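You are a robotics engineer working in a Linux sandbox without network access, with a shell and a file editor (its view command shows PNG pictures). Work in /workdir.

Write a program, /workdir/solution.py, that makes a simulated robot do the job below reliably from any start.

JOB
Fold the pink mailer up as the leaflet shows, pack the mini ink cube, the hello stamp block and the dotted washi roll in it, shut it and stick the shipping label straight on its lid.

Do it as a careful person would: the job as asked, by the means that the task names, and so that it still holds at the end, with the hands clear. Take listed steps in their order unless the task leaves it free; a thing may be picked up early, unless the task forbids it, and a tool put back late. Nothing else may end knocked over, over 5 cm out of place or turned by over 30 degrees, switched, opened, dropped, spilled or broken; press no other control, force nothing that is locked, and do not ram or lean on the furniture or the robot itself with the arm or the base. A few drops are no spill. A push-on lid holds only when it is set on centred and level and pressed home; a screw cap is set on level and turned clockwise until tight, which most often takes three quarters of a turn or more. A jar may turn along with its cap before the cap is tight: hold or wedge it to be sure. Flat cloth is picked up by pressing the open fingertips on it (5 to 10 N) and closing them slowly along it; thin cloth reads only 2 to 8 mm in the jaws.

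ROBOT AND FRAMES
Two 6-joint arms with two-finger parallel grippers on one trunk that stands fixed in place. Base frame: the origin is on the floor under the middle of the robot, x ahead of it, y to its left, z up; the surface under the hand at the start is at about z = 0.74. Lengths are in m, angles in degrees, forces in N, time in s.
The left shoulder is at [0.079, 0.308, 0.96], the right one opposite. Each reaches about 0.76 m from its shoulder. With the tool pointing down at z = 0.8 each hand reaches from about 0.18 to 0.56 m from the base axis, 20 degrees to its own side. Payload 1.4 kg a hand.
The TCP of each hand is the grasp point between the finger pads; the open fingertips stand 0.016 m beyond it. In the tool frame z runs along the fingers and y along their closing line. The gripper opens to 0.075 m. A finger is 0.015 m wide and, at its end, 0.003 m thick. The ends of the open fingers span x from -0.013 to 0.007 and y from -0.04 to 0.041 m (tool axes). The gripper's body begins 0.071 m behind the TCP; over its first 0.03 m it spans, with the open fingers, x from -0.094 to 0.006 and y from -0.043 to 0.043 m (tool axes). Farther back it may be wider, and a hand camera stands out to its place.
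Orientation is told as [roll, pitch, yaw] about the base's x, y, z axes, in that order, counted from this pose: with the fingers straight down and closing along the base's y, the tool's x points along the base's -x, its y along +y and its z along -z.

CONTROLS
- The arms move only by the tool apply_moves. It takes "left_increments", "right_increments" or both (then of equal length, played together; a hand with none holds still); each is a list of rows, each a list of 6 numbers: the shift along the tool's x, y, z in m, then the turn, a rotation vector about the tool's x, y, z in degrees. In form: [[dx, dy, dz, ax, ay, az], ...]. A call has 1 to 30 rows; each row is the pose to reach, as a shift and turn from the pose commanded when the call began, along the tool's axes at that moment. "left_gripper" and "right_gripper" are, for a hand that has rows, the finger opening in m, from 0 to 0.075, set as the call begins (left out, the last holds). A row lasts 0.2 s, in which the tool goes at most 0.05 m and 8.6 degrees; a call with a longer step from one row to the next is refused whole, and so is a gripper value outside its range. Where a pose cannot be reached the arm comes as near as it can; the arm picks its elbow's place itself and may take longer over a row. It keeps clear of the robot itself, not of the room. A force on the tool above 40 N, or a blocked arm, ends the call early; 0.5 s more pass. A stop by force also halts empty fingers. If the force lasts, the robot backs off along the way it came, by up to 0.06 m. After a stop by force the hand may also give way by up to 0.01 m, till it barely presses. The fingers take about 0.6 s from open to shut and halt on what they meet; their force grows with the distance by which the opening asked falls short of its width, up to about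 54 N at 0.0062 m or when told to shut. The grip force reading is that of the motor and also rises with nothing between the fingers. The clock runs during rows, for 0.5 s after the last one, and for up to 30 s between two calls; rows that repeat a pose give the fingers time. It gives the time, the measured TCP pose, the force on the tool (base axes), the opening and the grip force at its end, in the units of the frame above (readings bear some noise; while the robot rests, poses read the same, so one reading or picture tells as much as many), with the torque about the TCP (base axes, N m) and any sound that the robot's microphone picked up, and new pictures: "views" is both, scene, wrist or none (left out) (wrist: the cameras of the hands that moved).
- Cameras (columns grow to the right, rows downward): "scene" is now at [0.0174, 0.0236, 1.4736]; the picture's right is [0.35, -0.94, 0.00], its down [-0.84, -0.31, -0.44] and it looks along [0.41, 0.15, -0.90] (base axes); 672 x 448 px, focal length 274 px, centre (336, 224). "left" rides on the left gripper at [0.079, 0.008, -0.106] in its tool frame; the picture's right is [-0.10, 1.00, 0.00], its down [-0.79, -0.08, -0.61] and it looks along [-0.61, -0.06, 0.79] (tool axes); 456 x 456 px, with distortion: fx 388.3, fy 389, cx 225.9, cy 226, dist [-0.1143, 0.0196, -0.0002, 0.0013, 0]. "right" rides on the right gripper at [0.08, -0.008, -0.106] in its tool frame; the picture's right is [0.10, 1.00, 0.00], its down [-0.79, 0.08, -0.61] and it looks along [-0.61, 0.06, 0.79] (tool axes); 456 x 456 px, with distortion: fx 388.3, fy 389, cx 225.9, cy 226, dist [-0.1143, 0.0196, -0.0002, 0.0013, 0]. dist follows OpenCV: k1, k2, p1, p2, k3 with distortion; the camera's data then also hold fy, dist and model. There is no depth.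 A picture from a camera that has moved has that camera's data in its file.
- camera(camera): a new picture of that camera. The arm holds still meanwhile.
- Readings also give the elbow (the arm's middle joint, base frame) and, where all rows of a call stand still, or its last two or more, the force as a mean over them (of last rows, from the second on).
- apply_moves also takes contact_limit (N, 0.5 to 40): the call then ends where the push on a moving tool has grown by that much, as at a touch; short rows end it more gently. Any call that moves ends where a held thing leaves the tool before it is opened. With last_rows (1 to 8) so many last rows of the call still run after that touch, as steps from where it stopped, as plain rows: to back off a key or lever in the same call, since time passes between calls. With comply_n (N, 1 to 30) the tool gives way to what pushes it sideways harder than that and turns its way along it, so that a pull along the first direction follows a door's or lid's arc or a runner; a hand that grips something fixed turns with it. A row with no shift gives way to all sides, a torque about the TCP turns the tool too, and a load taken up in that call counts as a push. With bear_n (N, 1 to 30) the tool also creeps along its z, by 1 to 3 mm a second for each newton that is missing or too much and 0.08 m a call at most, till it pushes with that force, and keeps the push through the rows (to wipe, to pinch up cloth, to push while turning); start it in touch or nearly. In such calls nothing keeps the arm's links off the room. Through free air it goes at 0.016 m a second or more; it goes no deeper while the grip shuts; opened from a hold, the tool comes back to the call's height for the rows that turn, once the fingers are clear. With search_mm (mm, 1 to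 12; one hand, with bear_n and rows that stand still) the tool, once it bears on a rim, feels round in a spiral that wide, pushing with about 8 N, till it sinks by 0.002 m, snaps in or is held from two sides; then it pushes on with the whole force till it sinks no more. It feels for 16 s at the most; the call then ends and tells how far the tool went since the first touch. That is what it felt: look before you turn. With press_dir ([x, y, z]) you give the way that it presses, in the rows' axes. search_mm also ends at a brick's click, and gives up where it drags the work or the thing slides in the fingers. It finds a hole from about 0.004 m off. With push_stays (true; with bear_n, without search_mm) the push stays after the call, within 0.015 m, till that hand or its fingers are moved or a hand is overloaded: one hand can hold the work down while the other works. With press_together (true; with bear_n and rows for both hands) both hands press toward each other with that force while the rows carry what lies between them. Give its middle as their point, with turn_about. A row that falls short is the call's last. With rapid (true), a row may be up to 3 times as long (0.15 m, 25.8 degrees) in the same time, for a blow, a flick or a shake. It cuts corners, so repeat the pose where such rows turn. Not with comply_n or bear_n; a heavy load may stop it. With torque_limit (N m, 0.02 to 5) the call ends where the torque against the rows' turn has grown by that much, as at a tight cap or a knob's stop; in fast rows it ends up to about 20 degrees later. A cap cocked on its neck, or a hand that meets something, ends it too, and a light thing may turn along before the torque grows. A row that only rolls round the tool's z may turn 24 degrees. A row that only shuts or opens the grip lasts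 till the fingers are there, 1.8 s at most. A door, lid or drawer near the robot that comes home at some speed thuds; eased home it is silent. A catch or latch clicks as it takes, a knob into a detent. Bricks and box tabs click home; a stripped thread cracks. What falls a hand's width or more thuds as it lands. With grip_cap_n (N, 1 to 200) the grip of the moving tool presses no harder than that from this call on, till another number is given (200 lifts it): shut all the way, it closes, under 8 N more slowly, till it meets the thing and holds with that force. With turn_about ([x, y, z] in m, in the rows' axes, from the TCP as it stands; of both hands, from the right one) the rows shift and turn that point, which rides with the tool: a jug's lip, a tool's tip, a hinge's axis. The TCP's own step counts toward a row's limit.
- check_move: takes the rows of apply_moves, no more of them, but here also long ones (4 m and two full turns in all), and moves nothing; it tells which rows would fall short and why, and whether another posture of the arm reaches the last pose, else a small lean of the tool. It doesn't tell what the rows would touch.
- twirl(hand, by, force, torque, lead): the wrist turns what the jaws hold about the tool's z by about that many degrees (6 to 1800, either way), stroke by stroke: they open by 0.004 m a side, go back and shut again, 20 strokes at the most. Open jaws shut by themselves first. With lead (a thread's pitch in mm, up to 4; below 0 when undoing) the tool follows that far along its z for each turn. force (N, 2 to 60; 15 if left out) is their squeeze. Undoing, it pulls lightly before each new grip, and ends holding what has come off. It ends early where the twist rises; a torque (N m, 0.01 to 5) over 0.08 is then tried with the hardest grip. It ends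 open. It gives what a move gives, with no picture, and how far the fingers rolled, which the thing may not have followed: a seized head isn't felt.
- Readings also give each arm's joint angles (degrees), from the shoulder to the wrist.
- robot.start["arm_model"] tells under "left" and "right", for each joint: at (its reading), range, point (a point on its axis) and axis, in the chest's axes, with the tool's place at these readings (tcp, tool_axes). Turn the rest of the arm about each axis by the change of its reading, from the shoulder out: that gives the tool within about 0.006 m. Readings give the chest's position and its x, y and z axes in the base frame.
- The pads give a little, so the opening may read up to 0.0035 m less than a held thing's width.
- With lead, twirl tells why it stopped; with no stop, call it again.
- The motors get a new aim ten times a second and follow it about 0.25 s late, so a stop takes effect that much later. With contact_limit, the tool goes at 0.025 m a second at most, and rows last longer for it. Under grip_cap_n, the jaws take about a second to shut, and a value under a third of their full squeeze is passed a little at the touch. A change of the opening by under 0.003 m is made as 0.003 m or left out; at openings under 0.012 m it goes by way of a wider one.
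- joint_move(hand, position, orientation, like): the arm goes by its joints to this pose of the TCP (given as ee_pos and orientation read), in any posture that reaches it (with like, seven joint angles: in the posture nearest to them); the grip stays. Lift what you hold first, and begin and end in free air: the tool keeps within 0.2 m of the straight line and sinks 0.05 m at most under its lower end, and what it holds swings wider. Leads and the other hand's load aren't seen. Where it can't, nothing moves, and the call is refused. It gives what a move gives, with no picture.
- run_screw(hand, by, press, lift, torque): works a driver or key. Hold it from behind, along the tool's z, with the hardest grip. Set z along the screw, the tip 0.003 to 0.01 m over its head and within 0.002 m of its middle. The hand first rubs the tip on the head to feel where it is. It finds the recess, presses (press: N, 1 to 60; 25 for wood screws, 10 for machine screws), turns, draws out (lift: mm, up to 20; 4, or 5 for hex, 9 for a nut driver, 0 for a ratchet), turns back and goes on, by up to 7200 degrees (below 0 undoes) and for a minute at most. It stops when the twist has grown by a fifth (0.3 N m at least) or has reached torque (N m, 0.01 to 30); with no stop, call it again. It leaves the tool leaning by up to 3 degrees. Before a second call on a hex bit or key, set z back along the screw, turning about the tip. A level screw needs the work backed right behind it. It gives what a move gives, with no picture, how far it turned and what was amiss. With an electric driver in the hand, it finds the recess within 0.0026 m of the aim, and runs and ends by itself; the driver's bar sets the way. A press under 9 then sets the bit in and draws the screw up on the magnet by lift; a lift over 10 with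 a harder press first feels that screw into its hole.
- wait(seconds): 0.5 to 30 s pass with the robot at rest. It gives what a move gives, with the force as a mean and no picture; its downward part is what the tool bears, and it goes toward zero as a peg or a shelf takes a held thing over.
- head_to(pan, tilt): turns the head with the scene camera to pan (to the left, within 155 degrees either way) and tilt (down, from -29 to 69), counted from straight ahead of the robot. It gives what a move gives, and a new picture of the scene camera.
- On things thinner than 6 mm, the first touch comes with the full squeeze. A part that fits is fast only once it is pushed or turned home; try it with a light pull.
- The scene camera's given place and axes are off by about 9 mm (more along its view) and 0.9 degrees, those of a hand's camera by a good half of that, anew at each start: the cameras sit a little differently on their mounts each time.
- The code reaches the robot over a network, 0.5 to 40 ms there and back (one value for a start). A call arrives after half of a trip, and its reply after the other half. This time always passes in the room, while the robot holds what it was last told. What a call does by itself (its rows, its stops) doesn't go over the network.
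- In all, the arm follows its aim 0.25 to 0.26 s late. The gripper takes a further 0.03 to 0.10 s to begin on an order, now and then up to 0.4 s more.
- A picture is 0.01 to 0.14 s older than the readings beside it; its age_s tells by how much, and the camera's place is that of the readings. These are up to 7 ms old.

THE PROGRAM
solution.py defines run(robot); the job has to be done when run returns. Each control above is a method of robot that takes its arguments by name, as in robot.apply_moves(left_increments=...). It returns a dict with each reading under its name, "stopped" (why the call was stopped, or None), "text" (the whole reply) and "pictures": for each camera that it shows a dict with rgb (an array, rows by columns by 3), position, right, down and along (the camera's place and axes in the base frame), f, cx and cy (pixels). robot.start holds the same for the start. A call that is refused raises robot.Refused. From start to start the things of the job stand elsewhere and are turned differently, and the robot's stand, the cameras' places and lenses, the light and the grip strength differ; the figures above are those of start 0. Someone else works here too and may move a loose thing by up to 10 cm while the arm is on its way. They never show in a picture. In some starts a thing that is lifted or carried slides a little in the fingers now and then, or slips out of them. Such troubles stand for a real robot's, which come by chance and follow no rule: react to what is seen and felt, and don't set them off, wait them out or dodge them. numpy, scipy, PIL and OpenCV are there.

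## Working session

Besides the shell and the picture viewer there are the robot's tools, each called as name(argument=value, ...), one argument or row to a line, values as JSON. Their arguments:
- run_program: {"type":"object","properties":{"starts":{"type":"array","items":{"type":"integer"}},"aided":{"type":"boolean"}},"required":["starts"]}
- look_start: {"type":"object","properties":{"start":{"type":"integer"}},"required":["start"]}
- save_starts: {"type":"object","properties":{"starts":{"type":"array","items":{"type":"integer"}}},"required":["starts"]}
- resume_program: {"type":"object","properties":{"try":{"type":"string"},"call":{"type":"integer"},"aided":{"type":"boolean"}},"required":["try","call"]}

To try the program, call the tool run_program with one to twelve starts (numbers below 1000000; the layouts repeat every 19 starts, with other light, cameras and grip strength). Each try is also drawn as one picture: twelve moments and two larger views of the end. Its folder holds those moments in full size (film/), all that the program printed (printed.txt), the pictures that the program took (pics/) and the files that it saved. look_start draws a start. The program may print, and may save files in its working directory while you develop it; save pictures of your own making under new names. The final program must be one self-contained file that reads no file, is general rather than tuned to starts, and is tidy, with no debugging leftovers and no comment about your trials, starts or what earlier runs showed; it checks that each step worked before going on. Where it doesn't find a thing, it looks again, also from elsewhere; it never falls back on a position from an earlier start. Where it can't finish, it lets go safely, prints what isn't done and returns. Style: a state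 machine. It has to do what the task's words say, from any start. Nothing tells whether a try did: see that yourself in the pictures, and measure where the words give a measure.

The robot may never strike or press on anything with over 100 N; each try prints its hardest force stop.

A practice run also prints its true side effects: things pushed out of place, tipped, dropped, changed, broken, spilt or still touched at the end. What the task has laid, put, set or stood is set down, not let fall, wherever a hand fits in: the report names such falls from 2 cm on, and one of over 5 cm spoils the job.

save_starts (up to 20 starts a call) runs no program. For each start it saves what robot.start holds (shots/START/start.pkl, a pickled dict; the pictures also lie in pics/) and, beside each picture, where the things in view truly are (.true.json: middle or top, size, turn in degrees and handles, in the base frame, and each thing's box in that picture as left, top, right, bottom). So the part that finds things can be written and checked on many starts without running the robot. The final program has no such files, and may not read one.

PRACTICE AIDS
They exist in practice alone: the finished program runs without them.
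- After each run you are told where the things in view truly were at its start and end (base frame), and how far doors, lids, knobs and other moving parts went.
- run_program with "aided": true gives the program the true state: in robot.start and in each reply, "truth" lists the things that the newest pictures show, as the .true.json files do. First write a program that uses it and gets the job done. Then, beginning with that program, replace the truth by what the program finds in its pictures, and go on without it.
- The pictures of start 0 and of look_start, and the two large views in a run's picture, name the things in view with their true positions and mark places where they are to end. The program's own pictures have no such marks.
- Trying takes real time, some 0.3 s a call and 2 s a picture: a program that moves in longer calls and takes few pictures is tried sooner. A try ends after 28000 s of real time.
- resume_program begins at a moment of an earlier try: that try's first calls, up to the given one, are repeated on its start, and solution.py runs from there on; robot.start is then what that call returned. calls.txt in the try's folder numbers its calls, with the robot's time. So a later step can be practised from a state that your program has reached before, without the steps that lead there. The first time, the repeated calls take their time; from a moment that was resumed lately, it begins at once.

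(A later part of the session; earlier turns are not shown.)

View /workdir/tmp/m.png

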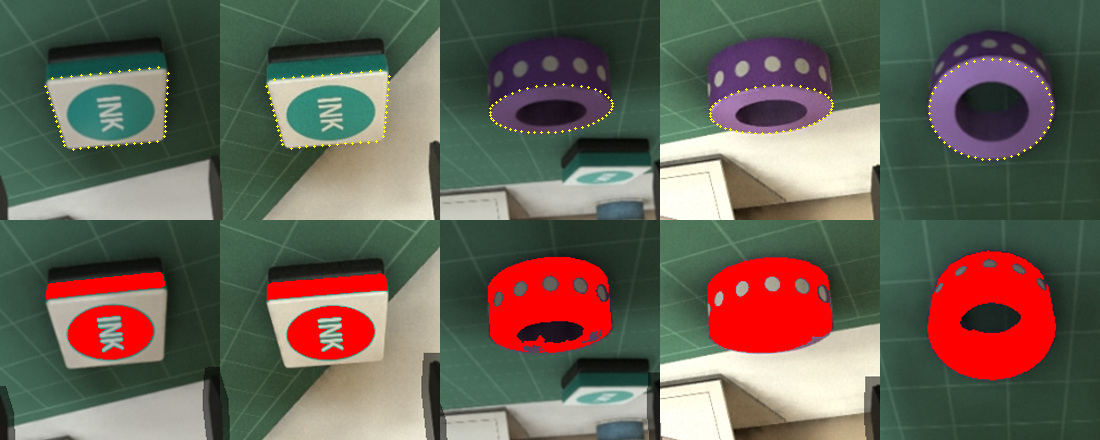

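```bash
cd /workdir && dev/py - <<'E'
import sys; sys.path.insert(0,'dev')
from ed import *
sub('''    """A thing with a flat top of one colour. Its pose lies under its middle, x along its length."""

    def __init__(self, name, tint, size, symmetry, ground=("green", "pink")):
        self.name, self.tint, self.symmetry, self.ground = name, tint, symmetry, ground
''','''    """A thing with a flat top, whose tint reaches down its sides by skirt. Its pose lies under its middle,
    x along its length."""

    def __init__(self, name, tint, size, symmetry, skirt=0, ground=("green", "pink")):
        self.name, self.tint, self.symmetry, self.skirt, self.ground = name, tint, symmetry, skirt, ground
''')
sub('''            """The step in light across the outline, and where it faces away from the camera, that in tint."""
            inner, outer = (spread_out(self.outline(sign * width, spot[2]), plans) for sign in (-1, 1))
            *light, tint = (view.read(image, inner) - view.read(image, outer) for image in (red, green, tinted))
            far = ((outer - inner) * (inner - eye)).sum(axis=-1) > 0
            return np.array([np.tanh(np.hypot(*light) / 5), 0.5 * far * tint]) * view.read(shown, inner) * view.read(shown, outer)
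''','''            """The step in light across the outline of the top, and that in tint across the outline of the whole."""
            inner, outer = (spread_out(self.outline(sign * width, spot[2]), plans) for sign in (-1, 1))
            light = np.hypot(*(view.read(image, inner) - view.read(image, outer) for image in (red, green)))
            drop = (((outer - inner) * (inner - eye)).sum(axis=-1, keepdims=True) < 0) * self.skirt * EZ
            tint = view.read(tinted, inner - drop) - view.read(tinted, outer - drop)
            return np.array([np.tanh(light / 5), 0.5 * tint]) * view.read(shown, inner) * view.read(shown, outer)
''')
sub('''    def __init__(self, name, tint, size, symmetry, berth, lean):
        super().__init__(name, tint, size, symmetry)''','''    def __init__(self, *looks, berth, lean):
        super().__init__(*looks)''')
sub('''Item("washi roll", "purple", (41, 41, 17), 15, (26, 3), 45)''','''Item("washi roll", "purple", (41, 41, 17), 15, 17, berth=(26, 3), lean=45)''')
sub('''Item("ink cube", "teal", (42, 42, 18), 90, (-20, 28), 26)''','''Item("ink cube", "teal", (42, 42, 18), 90, 9, berth=(-20, 28), lean=26)''')
sub('''Item("stamp block", "tan", (52, 34, 19), 180, (-16, -33), 28)''','''Item("stamp block", "tan", (52, 34, 19), 180, 16, berth=(-16, -33), lean=28)''')
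E
dev/py dev/build.py lib && dev/py dev/ft.py tan 117.211:528; sed -i 's/if int(tag\[:3\])<85/if int(tag[:3])<int(os.environ.get("R",85))/; s/vo=O.unplain(plain(v)); v.balance(MAT_COLOUR)/v.balance(MAT_COLOUR); vo=O.unplain(plain(v))/' dev/fev.py; (R=110 timeout 550 dev/py dev/fev.py tan white > tmp/a.txt 2>&1 & R=110 timeout 550 dev/py dev/fev.py purple teal > tmp/b.txt 2>&1; wait); cat tmp/a.txt tmp/b.txt
```

```text
117.211:528 True [522.4 452.8   0.3]
tan 118 miss 0 
 BAD old 2 new 2 116.208:568s(1>14) 117.211:528l(16>16) [2.85, 0.7, 2.68, 1.32]
white 36 miss 0 
 BAD old 0 new 0 [2.35, 0.0, 2.56, 0.0]
purple 117 miss 0 
 BAD old 6 new 5 115.206:425l(9>9) 116.210:399l(8>7) 116.217:441l(8>8) 117.212:464l(7>7) 117.215:414l(7>7) [2.57, 0.0, 2.29, 0.0]
teal 114 miss 0 
 BAD old 0 new 0 [2.3, 0.44, 2.32, 0.46]
```

```bash
cd /workdir && cat > tmp/t1.py <<'E'
import sys; sys.path.insert(0,'dev')
from mv import *
class Fk: tracker=None
for r,c,guess in (('117.211',528,None),('116.208',568,None)):
    d=rundir(r); D=pickle.load(open(f'{d}/f{c:04d}tan.pkl','rb')); v=unplain(D['view']); hid,mat=D['a'][:2]
    if 'cast' not in v.__dict__: v.balance(MAT_COLOUR)
    R=Room(Fk); th=R.items[2]; th.pose=D['self']['pose']; print(D['a'][2:], plan_of(th.pose), v.pose[:3,3])
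    lv=(D['a'][2:] or [0])[0]
    for s in th.spots(v,hid,mat,lv): print(s, th.fit(v,hid,vec(*s[:2],lv+th.height),plan_of(mat)[2]))
    for dz in (0,3,6,9,12): print(dz, th.fit(v,hid,vec(*th.pose[:2,3],lv+th.height-dz),plan_of(mat)[2]))
E
dev/py tmp/t1.py; grep -h "^\[52[0-9]\]\|^\[53[0-5]\]" runs/117_start211/log.txt | cut -c1-200
```

```text
() [535.2 448.6  -0.1] [412.6 458.3 112.2]
[535.6 450.4  12.7] (np.float64(0.44272161754027667), array([522.4, 452.8,   0.3]))
[535.2 448.6   0. ] (np.float64(0.43834959770417), array([522.2, 452.8,   0.2]))
0 (np.float64(0.43834959770417), array([522.2, 452.8,   0.2]))
3 (np.float64(0.39693733314440277), array([536.8, 452.2,  -0.5]))
6 (np.float64(0.3506130161016093), array([527.4, 453.4,   0.6]))
9 (np.float64(0.0), array([544.2, 450.6,  -0.1]))
12 (np.float64(0.3178167992955423), array([546.8, 450. ,   0.1]))
(2.7,) [385.6  -4.1 -91.1] [ 38.2  -2.4 714.5]
[384.5 -11.5  15.4] (np.float64(0.418784262961708), array([384.9,  -3.9, -88.8]))
[385.6  -4.1   0. ] (np.float64(0.4173173719124558), array([384.8,  -3.9, -89.9]))
0 (np.float64(0.4173173719124558), array([384.8,  -3.9, -89.9]))
3 (np.float64(0.41782058789006743), array([386.4,  -4.1, -90. ]))
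6 (np.float64(0.41749273587871966), array([388. ,  -4.3, -90.8]))
9 (np.float64(0.41717241213579354), array([389.4,  -4.3, -90. ]))
12 (np.float64(0.4174680438203116), array([382.2, -13.3,  -0.7]))
[520] pack/put_down l[-18 28 28] e[0.8 -0.2 0.4] F[-0 0 -0] g48.6/0 W2/2 
[521] pack/put_down l[-28 28 81] e[-0.6 -0.1 0.5] F[0 0 -1] g48.6/0 W3/2 
[523] travel/travel l[-27 29 219] e[-0.3 0.5 -1.5] F[-0 -0 1] g74.8/0 W4/3 ro:89
[524] travel/travel l[-89 364 200] e[1.4 0.3 -0.4] F[-0 -0 0] g74.8/0 W2/2 
[525] travel/travel r[-83 -461 200] e[-1.1 -0.1 0.2] F[0 0 -0] g74.8/0 W2/2 
[526] look s box [357.3  84.9  -0.5] T355,89,-1 agr 0.96 383 front=90(90) back=90(89) lid=-1(1) flap=0(1) lo=89(90) lt=81(80) li=98(99) lfe=90(89) lbe=90 lw=2(0) ro=90 rt=81 ri=98 rfe=90 rbe=90 rw=2(1
[526] find purple s [385.3  90.2  -4.4] (array([385.,  94.,  11.]), 123.0, 0)
[526] find purple s [383.9  90.   -4.4] (array([385.,  94.,  11.]), 123.0, 0)
[526] find teal s [338.  115.4  -1.2] (array([338., 119.,  12.]), -1.0, 0)
[526] find teal s [336.8 115.   -0.9] (array([338., 119.,  12.]), -1.0, 0)
[526] find tan s [535.2 448.6  -0.1] (array([536., 456.,   9.]), -180.0, 0)
[527] pick/travel l[177 365 43] e[-0.8 -0 1.1] F[0 0 -1] g74.8/0 W5/2 front:88
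[528] find tan l [522.4 452.8   0.3] (array([536., 456.,   9.]), -180.0, 0)
[529] pack/pick l[163 369 24] e[-1.6 -0.9 -4 ] F[-0 -0 1] g56.7/0 W7/3 lo:89
[530] pack/pick l[164 369 5] e[-1 -0.1 -0.5] F[0 -0 -0] g53.7/0 W3/2 
[531] pick/settle l[165 371 6] e[0.8 1.5 -0.2] F[-0 -0 0] g53.7/0 W8/1 
[532] pick/settle l[163 367 4] e[-1.8 -2.1 -2.2] F[-0 0 1] g53.7/0 W1/2 
[533] pick/settle l[163 370 5] e[-1.4 0.4 -0.6] F[0 -0 -0] g53.7/0 W4/3 
[534] pack/pick l[163 371 6] e[-1.6 1.2 -0.1] F[0 -0 -0] g33.5/15 W0/3 tan:536,456,10,-180
[535] pick/carry l[161 370 7] e[-4 0.3 -6.5] F[-0 -1 2] g33.5/16 W2/3 tan:534,456,11,-180
```

```bash
cd /workdir && dev/py - <<'E'
import sys; sys.path.insert(0,'dev')
from ed import *
sub('''        red, green, _ = cv2.split(np.sqrt(view.colours(0.8)))
        eye, tinted''','''        channels = cv2.split(np.sqrt(view.colours(0.8)))
        eye, tinted''')
sub('''            light = np.hypot(*(view.read(image, inner) - view.read(image, outer) for image in (red, green)))
''','''            light = np.sqrt(sum((view.read(image, inner) - view.read(image, outer)) ** 2 for image in channels))
''')
E
dev/py dev/build.py lib && dev/py tmp/t1.py | head -8;  (R=110 timeout 550 dev/py dev/fev.py tan white > tmp/a.txt 2>&1 & R=110 timeout 550 dev/py dev/fev.py purple teal > tmp/b.txt 2>&1; wait); cat tmp/a.txt tmp/b.txt
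```

```text
() [535.2 448.6  -0.1] [412.6 458.3 112.2]
[535.6 450.4  12.7] (np.float64(0.45763586583295063), array([522.4, 452.8,   0.3]))
[535.2 448.6   0. ] (np.float64(0.436749989244466), array([534.2, 452.8,  -0.1]))
0 (np.float64(0.436749989244466), array([534.2, 452.8,  -0.1]))
3 (np.float64(0.4271746376568141), array([536.8, 452.2,  -0.5]))
6 (np.float64(0.3619970395156997), array([527.4, 453.4,   0.6]))
9 (np.float64(0.0), array([544.2, 450.6,  -0.1]))
12 (np.float64(0.3400207609253509), array([546.8, 450. ,   0.1]))
tan 118 miss 0 
 BAD old 2 new 2 116.208:568s(1>14) 117.219:88r(7>7) [2.85, 0.7, 2.58, 1.34]
purple 117 miss 0 
 BAD old 6 new 6 115.206:425l(9>8) 116.210:399l(8>7) 116.216:527l(7>7) 116.217:441l(8>8) 117.212:464l(7>7) 117.215:414l(7>7) [2.57, 0.0, 2.29, 0.0]
teal 114 miss 0 
 BAD old 0 new 0 [2.3, 0.44, 2.32, 0.45]
```

```bash
cd /workdir && cat > tmp/t2.py <<'E'
import sys; sys.path.insert(0,'dev')
from mv import *
class Fk: tracker=None
d=rundir('117.211'); D=pickle.load(open(f'{d}/f0528tan.pkl','rb')); v=unplain(D['view']); hid,mat=D['a'][:2]
th=Room(Fk).items[2]; out=[]
ch=cv2.split(np.sqrt(v.colours(0.8))); tinted=v.tinted('tan'); eye=v.pose[:3,3]
for plan in ((534.2,452.8,0),(522.4,452.8,0.3)):
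    inner,outer=(spread_out(th.outline(s*1.5,19),np.array([plan]))[0] for s in(-1,1))
    drop=(((outer - inner) * (inner - eye)).sum(axis=-1, keepdims=True) < 0) * 16 * EZ
    light=np.tanh(np.sqrt(sum((v.read(i, inner) - v.read(i, outer)) ** 2 for i in ch))/5); tint=v.read(tinted, inner - drop) - v.read(tinted, outer - drop)
    for sl in (slice(0,24,2),slice(1,24,2),slice(24,36),slice(36,48)): print(light[sl].mean().round(2),tint[sl].mean().round(2),drop[sl,2].mean(),v.read(1.0-hid,outer[sl]).mean().round(2),end=' | ')
    print()
    im=cv2.resize(v.rgb[...,::-1],None,fx=2,fy=2)
    for P,c in((inner,(0,255,255)),(outer,(255,255,0)),(inner-drop,(0,0,255)),(outer-drop,(255,0,0))):
        for p in v.project(P)*2: cv2.circle(im,tuple(p.round().astype(int).tolist()),2,c,-1)
    c=(v.project(inner).mean(0)*2).astype(int); out.append(im[c[1]-200:c[1]+150,c[0]-150:c[0]+150])
cv2.imwrite('tmp/m.png',np.hstack(out))
E
dev/py tmp/t2.py
```

```text
0.77 0.75 0.0 1.0 | 0.77 1.0 0.0 1.0 | 0.16 0.08 0.0 1.0 | 0.79 0.18 16.0 1.0 | 
0.93 1.0 0.0 1.0 | 0.83 0.88 0.0 1.0 | 0.26 0.0 0.0 1.0 | 0.7 0.0 16.0 1.0 | 
```

View /workdir/tmp/m.png

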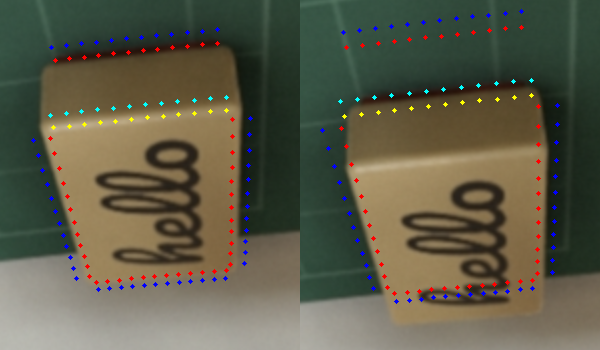

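```bash
cd /workdir && dev/py - <<'E'
import sys; sys.path.insert(0,'dev')
from ed import *
sub('''            tint = view.read(tinted, inner - drop) - view.read(tinted, outer - drop)
''','''            wider = (outer - inner) * 0.75 / width
            tint = view.read(tinted, inner - wider - drop) - view.read(tinted, outer + wider - drop)
''')
sub('''(52, 34, 19), 180, 16,''','''(52, 34, 19), 180, 15,''')
E
dev/py dev/build.py lib && dev/py tmp/t1.py | head -8;  (R=100 timeout 570 dev/py dev/fev.py tan white > tmp/a.txt 2>&1 & R=105 timeout 570 dev/py dev/fev.py purple teal > tmp/b.txt 2>&1; wait); cat tmp/a.txt tmp/b.txt
```

```text
() [535.2 448.6  -0.1] [412.6 458.3 112.2]
[535.6 450.4  12.7] (np.float64(0.4901824101495246), array([534.4, 452.8,  -0.2]))
[535.2 448.6   0. ] (np.float64(0.48959334613755345), array([534.4, 452.8,  -0.1]))
0 (np.float64(0.48959334613755345), array([534.4, 452.8,  -0.1]))
3 (np.float64(0.49358374408135813), array([537.4, 452.6,  -0.1]))
6 (np.float64(0.4582142746464039), array([540.2, 453. ,  -0.6]))
9 (np.float64(0.3614355961375016), array([542.8, 450.8,   0.3]))
12 (np.float64(0.3769614232708894), array([545.6, 450.2,  -0.1]))
Still running in the background as job /tmp/bash_jobs.1000/0b31020e15b8 (pid 10406).
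```

```bash
cd /workdir && cat tmp/a.txt tmp/b.txt; W=230 dev/lg 117.220 6 80 | grep -v "travel" | head -50
```

```text
purple 150 miss 0 
 BAD old 6 new 2 115.206:425l(9>8) 116.210:399l(8>7) [2.58, 0.0, 2.28, 0.0]
teal 151 miss 0 
 BAD old 1 new 2 105.191:366s(9>10) 116.210:397s(6>9) [2.2, 0.44, 2.35, 0.48]
[6] look s box [309.1 -85.9  -8.3] T319,-81,-7 agr 0.97 357 
[6] find white s [ 365.7 -315.    -3.4] (array([ 381., -309.,   75.]), -92.0, 0)
[6] find purple s [299.5 294.8 -17.8] (array([300., 301.,   8.]), 8.0, 0)
[6] find teal s [200.4 199.4 -35.2] (array([203., 204.,   9.]), -34.0, 0)
[6] find tan s [415.4 177.7  82. ] (array([421., 188.,   9.]), 83.0, 0)
== 6 calibrate left f0 t=7.2
[28] look llllllllll box [312.3 -82.8  -7.7] T319,-81,-7 agr 0.61 73/2/92/77/72/151/35/45/63/108 
!! calibrate: the left camera's pictures do not agree
== 28 calibrate left f1 t=51.1
[29] back_off l[-65 200 32] e[-1.1 0.7 0 ] F[0 -0 -1] g75.0/0 W5/3 
[30] back_off r[-1 -342 199] e[-2.3 -0.6 -0.5] F[0 0 0] g75.0/0 W3/1 
[54] look llllllllll box [311.9 -82.4  -7.7] T319,-81,-7 agr 0.47 37/1/95/55/53/89/45/45/68/35 
!! calibrate: the left camera's pictures do not agree
== 54 calibrate left f2 t=97.3
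[55] back_off l[94 177 30] e[-3.2 2.3 -2.6] F[0 -0 1] g75.0/0 W2/4 
[56] back_off r[2 -340 198] e[-0.8 0.2 -1.2] F[0 -0 1] g75.0/0 W1/2 
[80] look llllllllll box [311.9 -81.9  -7.7] T319,-81,-7 agr 0.63 76/3/97/99/71/53/43/50/77/174 
!! calibrate: the left camera's pictures do not agree
== 80 calibrate left f3 t=143.9
```

```bash
cd /workdir && (R=105 setsid nohup dev/py dev/fev.py tan white > tmp/a.txt 2>&1 &) ; W=230 G=look dev/lg 117.220 80 160 | head; grep -h "look lllll\|look rrrrr" runs/11[567]*/log.txt | sed 's/.*agr \([0-9.]*\).*/\1/' | sort | tr '\n' ' '; ls runs/117_start220 | head -60 | tr '\n' ' '; cat src/40_tracker.py
```

```text
[80] look llllllllll box [311.9 -81.9  -7.7] T319,-81,-7 agr 0.63 76/3/97/99/71/53/43/50/77/174 
[106] look llllllllll box [311.8 -82.   -7.7] T319,-81,-7 agr 0.66 101/2/97/73/58/186/30/45/67/154 
[128] look rrrrrrrrrr box [310.4 -81.9  -7.6] T319,-81,-7 agr 0.75 121/10/132/73/113/92/108/47/68/85 
[130] look s box [310.3 -82.   -7.6] T319,-81,-7 agr 0.97 355 
0.23 0.24 0.29 0.30 0.47 0.61 0.63 0.66 0.74 0.75 0.75 0.75 0.75 0.75 0.75 0.76 0.76 0.76 0.76 0.76 0.77 0.77 0.77 0.77 0.77 0.78 0.78 0.78 0.78 0.79 0.79 0.79 0.79 0.79 0.79 0.79 0.79 0.79 0.79 0.80 0.80 0.80 0.80 0.80 0.80 0.80 0.80 0.81 0.81 0.81 0.81 0.82 0.82 0.82 0.83 0.83 0.84 0.84 0.94 c0000.pkl c0006.pkl c0028.pkl c0054.pkl c0080.pkl c0131.pkl c0152.pkl c0176.pkl c0205.pkl c0239.pkl c0268.pkl c0297.pkl c0314.pkl c0344.pkl c0368.pkl c0392.pkl c0437.pkl c0442.pkl c0482.pkl c0525.pkl c0560.pkl c0568.pkl c0601.pkl c0632.pkl c0637.pkl c0661.pkl c0691.pkl c0707.pkl c0749.pkl c0766.pkl c0781.pkl c0792.pkl c0821.pkl c0824.pkl calls.txt f0006purple.pkl f0006tan.pkl f0006teal.pkl f0006white.pkl f0131purple.pkl f0131tan.pkl f0131teal.pkl f0131white.pkl f0132teal.pkl f0134teal.pkl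 f0152teal.pkl f0153tan.pkl f0156tan.pkl f0176tan.pkl f0535purple.pkl f0535tan.pkl f0535teal.pkl f0537purple.pkl f0566purple.pkl f0566tan.pkl f0566teal.pkl f0568teal.pkl f0575purple.pkl f0575tan.pkl f0575teal.pkl # ---------------------------------------------------------------------------------------------
# One estimate of the arms' errors, the cameras' mounts and the mailer's pose and folds

ARM_AT = {"left": 0, "right": 29}  # 17 kinematic errors, 6 of the camera's mount, 6 of momentary slack
SCENE_AT, BOX_AT, CREASE_AT = 58, 64, 70
ARM_SPREAD = [6, 5, 4, 0.4, 0.5, 0.5, 0.4, 0.4, 0.5, 2, 2, 2.5] + [0.55] * 5 + [5] * 3 + [0.4] * 3
SLACK = vec(0.06, 0.05, 0.03, 0.08, 0.05, 0.05)
FINGERTIP_CORNERS = np.array([(6, 39.0, -1.1), (6, -39.0, -1.1)])


class Edges:
    """Points on the mailer's rim with the places where one picture shows them."""

    def __init__(self, view, panel, local, normal, target, found, expected):
        self.view, self.expected = view, (found | expected).sum()
        self.panel, self.local, self.normal, self.target = panel[found], local[found], normal[found], target[found]
        self.miss = np.zeros(found.sum())


class Tracker:
    NAMES = np.array(list(PANELS))
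    MOVED_BY = np.array([[crease in lineage(name) for crease in CREASES] for name in PANELS])

    def __init__(self):
        spread = (ARM_SPREAD + list(SLACK)) * 2 + [6, 6, 10, 0.8, 0.8, 0.8] + [0.01] * (6 + len(CREASES))
        self.state = np.zeros(len(spread))
        self.cover = np.diag(np.square(spread))
        for at in ARM_AT.values():
            self.state[at + 4] = -1.0
        self.edges, self.locked = [], set()

    # -- what is known

    @property
    def box(self):
        x = self.state[BOX_AT:BOX_AT + 6]
        return frame(x[:3], turn((x[3], x[4], 0)) @ turn(x[5] * EZ))

    @property
    def angles(self):
        return dict(zip(CREASES, self.state[CREASE_AT:]))

    def panels(self):
        return folded(self.box, self.angles)

    def errors(self, hand):
        return self.state[ARM_AT[hand]:ARM_AT[hand] + 17]

    def chain(self, hand, view):
        slack = self.state[ARM_AT[hand] + 23:ARM_AT[hand] + 29]
        return true_chain(hand, view.joints[hand] + slack, self.errors(hand), view.swings[hand])

    def aim(self, view):
        """Gives the view its true pose; returns the camera's motion per unit of each unknown."""
        spin, slide = np.zeros((2, len(self.state), 3))

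        def turns(index, axes, points):
            spin[index:index + len(axes)] = np.radians(axes)
            slide[index:index + len(axes)] = np.cross(points, np.radians(axes))

        if view.name == "scene":
            at, mount = SCENE_AT, view.given
        else:
            at, chain = ARM_AT[view.name], self.chain(view.name, view)
            slide[at:at + 3], slide[at + 12:at + 17] = np.eye(3), chain.ways
            turns(at + 3, np.eye(3), chain.points[0])
            turns(at + 6, chain.axes, chain.points)
            turns(at + 23, chain.axes, chain.points)
            at, mount = at + 17, chain.pose @ CAMERA_MOUNT[view.name]
        view.pose = mount @ frame(self.state[at:at + 3], turn(self.state[at + 3:at + 6]))
        slide[at:at + 3] = mount[:3, :3].T
        turns(at + 3, mount[:3, :3].T, view.pose[:3, 3])
        return spin, slide

    def robot_mask(self, view):
        lumps = [lump for hand in HANDS for lump in arm_lumps(hand, self.chain(hand, view), view.gaps[hand])]
        return view.mask_of(lumps + [lattice(*BASE_PLATE) - 12 * EX], 2 if view.name == "scene" else 5)

    # -- what may have changed

    def reset(self, index, value, spread):
        self.state[index] = value
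        self.cover[index, :] = self.cover[:, index] = 0
        self.cover[index, index] = np.square(spread)

    def put_box(self, x, y, yaw, shift, twist):
        self.reset(BOX_AT + np.arange(6), (x, y, 0, 0, 0, yaw), (shift, shift, 0.01, 0.01, 0.01, twist))

    def loosen(self, shift, twist):
        index = np.arange(BOX_AT, len(self.state))
        bends = [0 if crease in self.locked else 3 if abs(angle) > 5 else 0.5 for crease, angle in self.angles.items()]
        self.cover[index, index] += np.square([shift, shift, 0, 0, 0, twist, *bends])

    def lock(self, angles):
        self.locked |= set(angles)
        for crease, angle in angles.items():
            self.expect(crease, angle, 0.6)

    def expect(self, crease, angle=None, spread=10.0):
        index = CREASE_AT + CREASES.index(crease)
        self.reset(index, self.state[index] if angle is None else angle, spread)

    # -- what the pictures add

    def evidence(self, view, tint="pink"):
        """1 where the picture shows the colour, else 0 where the robot may be in the way, else -1."""
        tinted = view.tinted(tint)
        return tinted - (1 - tinted) * (1 - self.robot_mask(view))

    def misfit(self, view):
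        """The share of the mailer in sight that the picture does not show where it is believed to be."""
        seen = view.read(cv2.dilate(self.evidence(view), np.ones((3, 3))), card_points(self.panels()))
        return (seen < -0.5).sum() / max((np.abs(seen) > 0.5).sum(), 1)

    def find_box(self, view, guess, reach, twist):
        """Searches widely for where the mailer, folded as it is, covers the most pink."""
        points, image = card_points(folded(np.eye(4), self.angles))[::7], np.minimum(self.evidence(view), 0.5)
        for shift, angle, blur in ((16, 10, 3), (5, 3, 1.2), (1.5, 1, 0.8)):
            soft = cv2.GaussianBlur(image, (0, 0), blur)
            guess = best_plan(lambda plans: view.read(soft, spread_out(points, plans)).sum(axis=1),
                              guess, reach, shift, twist, angle)
            reach, twist = shift, angle
        self.put_box(*guess, 5, 3)

    def find_angle(self, views, crease):
        """Searches all of a crease's range for where its panels account best for the pictures' pink and edges."""
        moved = [name for name in PANELS if crease in lineage(name)]
        still = {name: pose for name, pose in self.panels().items() if name not in moved}
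        outlines = [place(pose, np.insert(PANELS[name].outline, 2, 1, axis=1)) for name, pose in still.items()]
        angles = np.arange(-14.0, 95.0, 2.0)
        trials = [folded(self.box, {**self.angles, crease: angle}) for angle in angles]
        score = -np.abs(angles - self.angles[crease]) / 400
        for view in views:
            evidence, light = self.evidence(view), np.log(view.colours(1.0)[..., 1] + 10)
            unexplained = np.minimum(evidence, 1.0 - view.mask_of(outlines, 1))
            score += view.read(unexplained, np.array([card_points(poses, moved) for poses in trials])).mean(axis=1)
            if crease == "lid":  # the walls' rims look the same as a shut lid's
                continue
            rim, eye = RIMS[crease], view.pose[:3, 3]
            for index, poses in enumerate(trials):
                face = CARD * (place(inverse(poses[crease]), eye)[2] > 0)
                inner, outer = (place(poses[crease], np.insert(rim[:, :2] + way * rim[:, 2:], 2, face, axis=1))
                                for way in (-2.5, 2.5))
                step = np.tanh(np.abs(view.read(light, inner) - view.read(light, outer)) / 0.15)
                shown = (view.read(evidence, inner) > 0.5) & (view.read(np.abs(evidence), outer) > 0.99)
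                score[index] += (step * shown * (first_hit(still, eye, inner) > 0.99)).mean()
        self.expect(crease, angles[score.argmax()], 3)

    def find_edges(self, view, images, reach):
        """Searches across each visible piece of rim for the step from card to what lies behind it."""
        red, tint, pink, hidden = images
        poses, eye = self.panels(), view.pose[:3, 3]
        parts = []
        for number, (name, pose) in enumerate(poses.items()):
            rim = RIMS[name]
            face = CARD if place(inverse(pose), eye)[2] > 0 else 0.0
            local = np.c_[rim[:, :2], np.full(len(rim), face)]
            points = place(pose, local)
            parts.append((np.full(len(rim), number), local, points, rim[:, 2:] @ pose[:3, :2].T,
                          np.tile(pose[:3, 2], (len(rim), 1))))
        panel, local, points, outward, facing = (np.concatenate(part) for part in zip(*parts))
        pixels = view.project(points)
        along = unit(view.project(points + np.cross(facing, outward)) - pixels)
        normal = np.c_[along[:, 1], -along[:, 0]]
        normal *= np.sign(((view.project(points + outward) - pixels) * normal).sum(axis=1))[:, None]
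        square = np.abs((unit(points - eye) * facing).sum(axis=1))
        keep = np.flatnonzero(view.inside(pixels, 5) & (square > 0.1) & (sample(hidden, pixels, 0) == 0))
        keep = keep[~np.isin(self.NAMES[panel[keep]], [name for name in self.locked if name.endswith(INSIDE)])]
        for step in (3, 0.6):
            if len(keep):
                beside = eye + view.rays(pixels[keep] + step * normal[keep])
                keep = keep[np.isinf(first_hit(poses, eye, beside, self.NAMES[panel[keep]] if step < 1 else None))]
        panel, local, pixels, normal = panel[keep], local[keep], pixels[keep], normal[keep]

        steps = np.arange(-reach - 4, reach + 4.1, 0.5)
        line = pixels[:, None] + steps[None, :, None] * normal[:, None]
        light, colour, blocked = sample(red, line), sample(tint, line), sample(hidden, line, 0)
        drop = (light[:, 6:-10] - light[:, 10:-6]) / (light[:, :-16] + 20)
        plausible = (colour[:, :-16] > 0.05) & (colour[:, 16:] < -0.08) & (blocked[:, 8:-8] == 0)
        score = drop * plausible * np.exp(-0.5 * (steps[8:-8] / reach) ** 2)
        score[:, [0, -1]] = 0
        rows, best = np.arange(len(score)), np.clip(score.argmax(axis=1), 1, score.shape[1] - 2)
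        before, peak, after = (drop[rows, best + k] for k in (-1, 0, 1))
        offset = steps[8:-8][best] + 0.25 * np.clip((before - after) / np.minimum(before - 2 * peak + after, -1e-5), -2, 2)
        return Edges(view, panel, local, normal, pixels + offset[:, None] * normal, score[rows, best] > 0.08,
                     (colour[:, -1] < -0.09) | (sample(pink, line[:, -1], 0) > 0))

    def rows_for(self, view, points, normal, target):
        """Misses along the normals in pixels, and their slopes for motions of the camera and of the points."""
        spin, slide = self.aim(view)
        pixels = view.project(points)
        slope = np.stack([((view.project(points + 0.1 * e) - pixels) * normal).sum(axis=1) / 0.1 for e in np.eye(3)], 1)
        moment = np.cross(points, slope)
        return ((target - pixels) * normal).sum(axis=1), -(slope @ slide.T + moment @ spin.T), slope, moment

    def edge_rows(self, edges):
        poses = self.panels()
        stack = np.array(list(poses.values()))[edges.panel]
        points = np.einsum("nij,nj->ni", stack[:, :3, :3], edges.local) + stack[:, :3, 3]
        edges.miss, rows, slope, moment = self.rows_for(edges.view, points, edges.normal, edges.target)
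        axes = np.radians([EX, EY, EZ] + [poses[name][:3, :3] @ PANELS[name].axis for name in CREASES])
        pivots = [self.box[:3, 3]] * 3 + [place(poses[name], PANELS[name].pivot) for name in CREASES]
        rows[:, BOX_AT:BOX_AT + 3] = slope
        rows[:, BOX_AT + 3:] = moment @ axes.T + slope @ np.cross(pivots, axes).T
        rows[:, CREASE_AT:] *= self.MOVED_BY[edges.panel]
        return rows

    def update(self, views, reaches=(20, 12, 7, 4, 3)):
        """Fits all unknowns to the pictures, searching ever nearer to where the edges are expected."""
        for at in ARM_AT.values():
            self.reset(at + 23 + np.arange(6), 0, SLACK)
        before, firmness = self.state.copy(), np.linalg.inv(self.cover)
        images = [(view.colours(0.7)[..., 0], redness(view.colours(1.0)), view.tinted("pink")) for view in views]
        for reach in reaches:
            self.edges = []
            for view, image in zip(views, images):
                self.aim(view)
                span = max(3, reach // 3) if view.name == "scene" else reach
                self.edges.append(self.find_edges(view, (*image, self.robot_mask(view)), span))
            for _ in range(3):
                weight, pull = firmness.copy(), firmness @ (before - self.state)
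                for edges in self.edges:
                    if len(edges.miss):
                        rows = self.edge_rows(edges)
                        noise = max(0.6, reach / (15 if edges.view.name == "scene" else 5))
                        trust = 1 / (8 * (noise ** 2 + edges.miss ** 2))
                        weight += rows.T @ (rows * trust[:, None])
                        pull += rows.T @ (trust * edges.miss)
                self.state += np.linalg.solve(weight, pull)
        self.cover = np.linalg.inv(weight)
        for view in views:
            self.aim(view)

    def fit_fingertips(self, view, pixels):
        """Ties a hand's camera to its fingers."""
        before, firmness = self.state.copy(), np.linalg.inv(self.cover)
        at = ARM_AT[view.name] + 17
        for _ in range(3):
            points = np.repeat(place(self.chain(view.name, view).pose, FINGERTIP_CORNERS), 2, axis=0)
            miss, rows, _, _ = self.rows_for(view, points, np.tile(np.eye(2), (2, 1)), np.repeat(pixels, 2, axis=0))
            rows[:, :at] = rows[:, at + 6:] = 0
            weight = firmness + rows.T @ rows / 0.6 ** 2
            self.state += np.linalg.solve(weight, firmness @ (before - self.state) + rows.T @ miss / 0.6 ** 2)
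        self.cover = np.linalg.inv(weight)

    def agreement(self):
        """The share of the rim in sight that the last pictures showed in its place."""
        shown = sum((np.abs(edges.miss) < (1.2 if edges.view.name == "scene" else 3)).sum() for edges in self.edges)
        return shown / max(sum(edges.expected for edges in self.edges), 20)
```

```bash
cd /workdir && ls runs/117_start220/o00* runs/117_start220/o01[0-2]* runs/117_start220/v* 2>/dev/null | head -30 | tr '\n' ' '; cat dev/mv.py | head -40; ls dev
```

```text
runs/117_start220/o0006s.jpg runs/117_start220/o0028l.jpg runs/117_start220/o0054l.jpg runs/117_start220/o0080l.jpg runs/117_start220/o0106l.jpg runs/117_start220/o0128r.jpg """mv.py RUN FROM TO [x,y,z] : a tool point's place per move"""
import sys,glob,pickle
from lib import *
def moves(d):
    f=open(d+'/moves.pkl','rb')
    while True:
        try: yield pickle.load(f)
        except EOFError: return
def rundir(r): r=str(r); return glob.glob('/workdir/runs/%03d_%s'%(int(r.split('.')[0]),'start'+r.split('.')[1] if '.' in r else '*'))[0]
def tracker_at(d,n):
    fs=sorted(glob.glob(d+'/u*.pkl')); fs=[f for f in fs if int(f[-8:-4])<=n] or fs[:1]
    return unplain(pickle.load(open(fs[-1],'rb'))['post'])
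if __name__=='__main__':
    d=rundir(sys.argv[1]); at=vec(*map(float,sys.argv[4].split(','))) if len(sys.argv)>4 else vec(0,0,0)
    for n,w,h,a,q,wf in moves(d):
        if int(sys.argv[2])<=n<=int(sys.argv[3]):
            a=unplain(a); tr=tracker_at(d,n); B=inverse(tr.box); tq=(a.goal+a.give()-q)/JOINT_GIVE
            P=true_chain(h,q-JOINT_FLEX*tq,tr.errors(h),a.heading[0]).pose; Gp=true_chain(h,a.goal,tr.errors(h)).pose
            print(n,w,h,place(B@P,at),place(B@Gp,at),'dq',(q-a.goal).round(2),'hd',a.heading,wf)
at.py
berth.py
body.py
build.py
cam0.py
cases.py
cast.py
ck.py
dry.py
e1.py
e2.py
e3.py
e3_full.py
e4.py
e5.py
e6.py
e7.py
e_back.py
e_ear.py
e_front.py
ed.py
fa.py
fer.py
fev.py
ffp.py
ft.py
geo.py
harness.py
kin.py
last
lay.py
lg
lib.py
lib0.py
lib_old.py
mont.py
mv.py
near.py
opt.py
opt2.py
plan.py
py
rf.py
rfall.py
ru.py
scan10.py
strokes.py
tab.py
tips.py
top.py
tz.py
wall.py
x_grip.py
x_probe.py
x_pry.py
x_wing.py
```

View /workdir/runs/117_start220/o0028l.jpg

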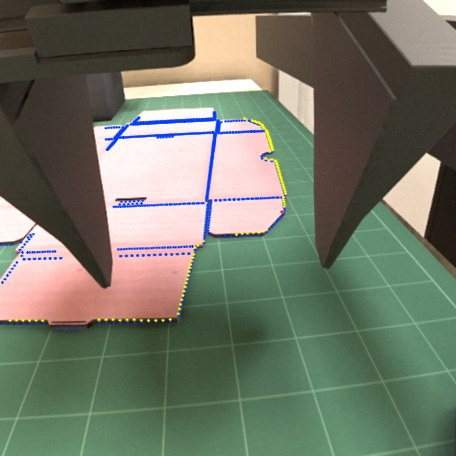

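```bash
cd /workdir && cat dev/ru.py; sed -n 99,141p src/30_vision.py; grep -n "def redness" -A6 src/*.py
```

```text
# ru.py RUN[:FROM:TO]... : redo the saved tracker updates
from mv import *
out=[]
for s in sys.argv[1:]:
    r,a,b=(s.split(':')+['0','9999'])[:3] if ':' not in s else s.split(':')
    for f in sorted(glob.glob(rundir(r)+'/u*.pkl')):
        n=int(f[-8:-4])
        if not int(a)<=n<=int(b): continue
        D=pickle.load(open(f,'rb')); tr=unplain(D['tr']); m=[t for t in D['truth'] or [] if t['name']=='pink mailer']
        tr.update(unplain(D['views']),*D['a'],**D['k']); e=plan_of(tr.box)-(m[0]['centre'][0]*1e3,m[0]['centre'][1]*1e3,m[0]['yaw']+90) if m else np.full(3,np.nan)
        out.append((n,tr.agreement(),*e))
o=np.array(out); print(' '.join(f'{n:.0f}:{100*g:.0f}' for n,g in o[:,:2])); print('mean',np.nanmean(o[:,2:],0),'max',np.nanmax(np.abs(o[:,2:]),0))
class View:
    """One picture, its lens, and the robot's state when it was taken."""
    cast = np.float32([1, 1, 1])

    def __init__(self, name, picture, joints, swings, gaps):
        self.name, self.rgb = name, np.asarray(picture["rgb"])
        self.joints, self.swings, self.gaps = joints, swings, gaps
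        self.focal = vec(picture["f"], picture.get("fy", picture["f"]))
        self.centre = vec(picture["cx"], picture["cy"])
        self.dist = np.asarray(picture.get("dist", np.zeros(5)), float)
        self.given = frame(to_world(picture["position"]), np.array([picture[k] for k in ("right", "down", "along")]).T)
        self.pose = self.given

    def project(self, points):
        """Pixels of world points; those behind or far beside the camera land well outside the picture."""
        local = (np.asarray(points, float) - self.pose[:3, 3]) @ self.pose[:3, :3]
        flat = local[..., :2] / np.maximum(local[..., 2:], 1.0)
        k1, k2, p1, p2, _ = self.dist
        r2 = np.minimum((flat ** 2).sum(axis=-1, keepdims=True), 2.0)
        skew = 2 * np.clip(flat @ vec(p2, p1), -0.01, 0.01)[..., None]
        return self.centre + self.focal * (flat * (1 + k1 * r2 + k2 * r2 ** 2 + skew) + r2 * vec(p2, p1))

    def rays(self, pixels):
        flat = ((np.asarray(pixels, float) - self.centre) / self.focal).reshape(-1, 1, 2)
        flat = cv2.undistortPoints(flat, np.eye(3), self.dist)[:, 0]
        return np.c_[flat, np.ones(len(flat))] @ self.pose[:3, :3].T

    def on_level(self, pixels, height):
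        rays, eye = self.rays(pixels), self.pose[:3, 3]
        return eye + rays * ((height - eye[2]) / np.minimum(rays[:, 2:], -1e-3))

    def inside(self, pixels, margin=0):
        return ((pixels >= margin) & (pixels < vec(*self.rgb.shape[1::-1]) - 1 - margin)).all(axis=-1)

    def balance(self, greens):
        """Tells the camera's colour cast from the sum of all the mat that it has shown. Returns the new sum."""
        greens = greens + self.rgb[self.tinted("green") > 0].sum(axis=0)
        self.cast = np.float32(greens / greens[1] / MAT_COLOUR)
        return greens

    def colours(self, blur):
        return cv2.GaussianBlur(self.rgb / self.cast, (0, 0), blur)

src/30_vision.py:170:def redness(colours):
src/30_vision.py-171-    """Above zero on the pink card, near zero on grey things, below zero on the green mat."""
src/30_vision.py-172-    return (colours[..., 0] - colours[..., 1]) / (colours[..., 0] + colours[..., 1] + 20)
src/30_vision.py-173-
src/30_vision.py-174-
src/30_vision.py-175-def find_fingertips(views):
src/30_vision.py-176-    """Pixels of the two open fingertips' corners, from pictures of which two or more have a bright background."""
```

```bash
cd /workdir && cat > tmp/t3.py <<'E'
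import sys; sys.path.insert(0,'dev')
from mv import *
d=rundir('117.220')
for n in (28,54):
  D=pickle.load(open(f'{d}/u{n:04d}.pkl','rb')); tr=unplain(D['post']); V=unplain(D['views'])
  for v in V:
    tr.aim(v); P=card_points(tr.panels()); ok=v.read(1.0-tr.robot_mask(v),P)>.99
    c=np.array([v.read(v.rgb[...,k].astype(np.float32),P[ok]) for k in range(3)]).T; r=v.read(redness(v.colours(1)),P[ok])
    if ok.sum(): print(n,ok.sum(),np.median(c,0),np.percentile(r,[10,50,90]).round(2).tolist(),v.cast.round(2).tolist(),round(tr.misfit(v),2))
E
dev/py tmp/t3.py; cat tmp/a.txt;  grep -n "def look" -A48 src/55_hand.py
```

```text
28 764 [245.4 186.3 185.2] [0.05, 0.09, 0.16] [1.0800000429153442, 1.0, 0.9599999785423279] 0.1
28 421 [254.  192.2 188.7] [0.01, 0.09, 0.16] [1.0800000429153442, 1.0, 0.9700000286102295] 0.17
28 540 [247.5 183.2 180.4] [0.07, 0.11, 0.14] [1.059999942779541, 1.0, 0.9399999976158142] 0.01
28 301 [230.2 162.1 158.4] [0.08, 0.13, 0.18] [1.059999942779541, 1.0, 0.9399999976158142] 0.01
28 529 [254.2 207.9 205.4] [0.03, 0.07, 0.14] [1.059999942779541, 1.0, 0.9399999976158142] 0.24
28 1051 [254.2 208.8 206.5] [0.04, 0.06, 0.12] [1.059999942779541, 1.0, 0.9399999976158142] 0.31
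28 418 [254.6 228.2 225.7] [0.0, 0.02, 0.09] [1.059999942779541, 1.0, 0.9399999976158142] 0.76
28 373 [254.1 215.8 212. ] [-0.02, 0.05, 0.17] [1.059999942779541, 1.0, 0.9399999976158142] 0.43
28 351 [253.5 186.3 182.8] [0.04, 0.12, 0.16] [1.059999942779541, 1.0, 0.9399999976158142] 0.14
28 757 [254.6 230.3 228.6] [-0.02, 0.01, 0.08] [1.0700000524520874, 1.0, 0.9399999976158142] 0.71
54 808 [254.  227.  225.1] [-0.02, 0.02, 0.16] [1.0700000524520874, 1.0, 0.9399999976158142] 0.49
54 456 [253.8 193.9 189.5] [0.01, 0.1, 0.17] [1.0700000524520874, 1.0, 0.9399999976158142] 0.16
54 349 [228.9 160.3 154.5] [0.05, 0.14, 0.15] [1.059999942779541, 1.0, 0.9399999976158142] 0.09
54 444 [254.1 195.9 193.2] [0.05, 0.09, 0.15] [1.059999942779541, 1.0, 0.9399999976158142] 0.12
54 499 [254.4 230.1 228.6] [-0.02, 0.02, 0.12] [1.0700000524520874, 1.0, 0.9399999976158142] 0.56
54 998 [254.4 216.8 214.5] [0.03, 0.05, 0.1] [1.0700000524520874, 1.0, 0.9399999976158142] 0.61
54 390 [254.7 220.3 217.9] [0.02, 0.04, 0.08] [1.0700000524520874, 1.0, 0.9399999976158142] 0.69
54 404 [254.2 208.4 205.2] [0.01, 0.06, 0.15] [1.0700000524520874, 1.0, 0.9399999976158142] 0.4
54 357 [254.  193.4 190.4] [0.03, 0.09, 0.15] [1.0700000524520874, 1.0, 0.9399999976158142] 0.21
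54 744 [254.6 229.5 227.6] [0.0, 0.02, 0.05] [1.0700000524520874, 1.0, 0.9399999976158142] 0.74
bash: line 379: setsid: command not found
142:    def look(self, hands=HANDS, bent=None):
143-        """Fits the mailer to new pictures. bent gives the likely angles of the creases that were just worked."""
144-        tracker = self.tracker
145-        views = [self.body.view(name) for name in (*hands, "scene")]
146-        tracker.loosen(4, 2.5)
147-        for crease, angle in (bent or {}).items():
148-            tracker.expect(crease, angle, 6)
149-        state, cover = tracker.state, tracker.cover
150-        for reach, twist in ((0, 0), (30, 20), (130, 60), (130, 180)):
151-            tracker.state, tracker.cover = state.copy(), cover.copy()
152-            if reach:
153-                tracker.aim(views[-1])
154-                tracker.find_box(views[-1], plan_of(tracker.box), reach, twist)
155-                if "back" not in tracker.locked and tracker.angles["back"] > 45:
156-                    tracker.find_angle(views, "back")
157-            for crease in bent or {}:
158-                tracker.find_angle(views, crease)
159-            if reach or tracker.misfit(views[-1]) < 0.08:
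160-                tracker.update(views)
161-                if tracker.agreement() > 0.55:
162-                    return views
163-        tracker.state, tracker.cover = state, cover
164-        raise Trouble("the mailer does not look as expected")
165-
166-
167-class Hand:
168-    """A hand at work on the mailer. Poses and pushes are told in the mailer's frame as for the left hand;
169-    the right hand mirrors them."""
170-
171-    def __init__(self, name, room):
172-        self.name, self.room, self.body, self.tracker = name, room, room.body, room.tracker
173-        self.mirror = np.diag([1.0, SIDE[name], 1.0, 1.0])
174-        self.holds, self.at_work = None, False
175-
176-    def axes(self):
177-        return (self.tracker.box @ self.mirror)[:3, :3]
178-
179-    def world(self, pose):
180-        return self.tracker.box @ self.mirror @ pose @ self.mirror
181-
182-    def local(self, pose):
183-        return self.mirror @ inverse(self.tracker.box) @ pose @ self.mirror
184-
185-    def here(self):
186-        return self.local(self.body.goal(self.name))
187-
188-    def miss(self):
189-        """By how much the fingertips are off where they were sent."""
190-        return (self.local(self.body.pose(self.name)) - self.here())[:3, 3]
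```

```bash
cd /workdir && cp dev/lib.py dev/lib_prev.py && dev/py - <<'E'
import sys; sys.path.insert(0,'dev')
from ed import *
sub('''        return cv2.GaussianBlur(self.rgb / self.cast, (0, 0), blur)
''','''        """The picture without its cast. A channel at the top of its range is taken to be brighter still."""
        overexposed = np.float32(self.rgb > 250)
        return cv2.GaussianBlur(self.rgb * (1 + 0.15 * overexposed) / self.cast, (0, 0), blur)
''')
sub('''        richness = np.minimum(*(cv2.cvtColor(image, cv2.COLOR_RGB2HSV)[..., 1] for image in (colours, colours * self.cast)))
''','''        raw = cv2.GaussianBlur(np.float32(self.rgb), (0, 0), 0.7)
        richness = np.minimum(*(cv2.cvtColor(image, cv2.COLOR_RGB2HSV)[..., 1] for image in (raw, raw / self.cast)))
''')
E
dev/py dev/build.py lib; cat > tmp/t4.py <<'E'
import sys; sys.path.insert(0,'dev')
from mv import *
import lib_prev as O
for d in sorted(sum((glob.glob(f'runs/{a}_*') for a in sys.argv[1:]),[])):
    o=[]
    for f in sorted(glob.glob(d+'/u*.pkl')):
        D=pickle.load(open(f,'rb')); V=unplain(D['views'])
        if max(((v.rgb[...,0]>250)&(v.rgb[...,1]<250)).mean() for v in V)<0.04: continue
        r=[]
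        for M in (O,sys.modules['lib']):
            D=pickle.load(open(f,'rb')); tr=M.unplain(D['tr']); V=M.unplain(D['views']); tr.update(V,*D['a'],**D['k']); r.append((tr.agreement(),tr.state[64:].copy(),max(tr.misfit(v) for v in V)))
        o.append(f"{int(f[-8:-4])}:{100*r[0][0]:.0f}>{100*r[1][0]:.0f},m{100*r[0][2]:.0f}>{100*r[1][2]:.0f},d{np.abs(r[0][1]-r[1][1]).max():.0f}")
    print(d[5:],len(o),*o[:9],flush=True)
E
(timeout 550 dev/py tmp/t4.py 117 116 > tmp/b.txt 2>&1 &  R=110 timeout 550 dev/py dev/fev.py tan white > tmp/a.txt 2>&1; wait); cat tmp/a.txt tmp/b.txt
```

```text
tan 118 miss 0 
 BAD old 2 new 1 116.208:568s(1>13) [2.85, 0.69, 2.66, 1.34]
white 36 miss 0 
 BAD old 0 new 0 [2.35, 0.0, 2.56, 0.0]
116_start208 7 28:82>82,m1>1,d0 50:76>76,m0>0,d0 177:88>79,m6>6,d0 237:98>98,m1>1,d0 427:99>99,m1>1,d0 441:97>97,m1>1,d0 679:94>94,m2>2,d0
116_start209 29 49:76>79,m16>0,d0 101:98>98,m1>0,d0 120:78>77,m14>13,d0 131:66>65,m29>11,d0 137:88>91,m7>0,d0 157:71>71,m12>12,d0 164:71>72,m12>13,d0 181:74>74,m10>10,d0 189:89>89,m3>1,d0
116_start210 1 28:84>84,m1>1,d0
116_start211 1 243:87>87,m1>1,d0
116_start212 4 49:80>81,m36>1,d0 107:97>96,m0>0,d0 132:94>94,m11>11,d0 136:97>97,m0>0,d0
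116_start213 22 28:78>78,m1>1,d0 92:93>93,m1>1,d0 95:90>91,m0>0,d0 98:91>91,m0>0,d0 101:92>92,m0>0,d0 117:97>97,m0>0,d0 131:91>91,m3>3,d0 138:68>68,m17>17,d0 147:87>87,m0>0,d0
116_start214 29 28:81>81,m7>7,d0 49:76>76,m7>1,d0 104:95>94,m1>0,d0 114:98>98,m0>0,d0 120:95>95,m1>0,d0 123:95>95,m1>1,d0 130:97>97,m3>0,d0 149:72>72,m4>4,d0 168:94>93,m1>0,d0
116_start215 0
116_start216 20 6:96>95,m0>0,d0 28:77>77,m0>0,d0 49:80>80,m1>1,d0 52:96>96,m0>0,d0 136:90>91,m0>0,d0 142:92>92,m0>0,d0 146:96>96,m0>0,d0 171:96>97,m0>0,d0 174:95>95,m0>0,d0
116_start217 25 49:79>78,m15>0,d0 82:90>89,m0>0,d0 92:96>96,m0>0,d0 95:95>95,m0>0,d0 98:96>93,m1>0,d0 101:95>94,m0>0,d0 108:95>95,m1>0,d0 117:97>97,m0>0,d0 131:78>78,m5>5,d0
116_start218 0
117_start211 0
117_start212 12 49:79>82,m44>1,d0 107:97>97,m0>0,d0 126:66>66,m2>2,d0 201:67>85,m37>0,d1 217:78>82,m13>2,d0 241:83>83,m4>4,d0 250:84>83,m3>3,d0 295:88>88,m2>2,d0 384:88>87,m2>2,d0
117_start213 19 28:77>77,m10>0,d0 92:92>92,m0>0,d0 95:91>91,m0>0,d0 98:91>91,m0>0,d0 124:91>90,m1>1,d0 128:86>86,m8>3,d0 135:78>77,m5>4,d0 143:87>87,m0>0,d0 156:85>84,m0>0,d0
117_start215 0
117_start219 14 36:76>76,m0>0,d0 164:98>98,m1>0,d0 193:78>78,m6>6,d0 228:92>92,m0>0,d0 246:79>79,m4>4,d0 253:86>86,m4>4,d0 270:86>86,m5>5,d0 278:84>87,m1>1,d0 300:89>89,m11>1,d0
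117_start220 41 28:61>78,m76>21,d0 54:47>75,m74>21,d0 80:63>77,m70>0,d0 106:66>81,m89>14,d0 128:75>73,m3>0,d0 182:94>93,m4>0,d0 192:94>95,m26>2,d0 195:96>96,m31>13,d0 198:95>95,m1>0,d0
117_start221 1 692:94>94,m32>32,d0
117_start222 3 50:79>80,m0>0,d0 176:90>90,m0>1,d0 372:97>97,m1>1,d0
```

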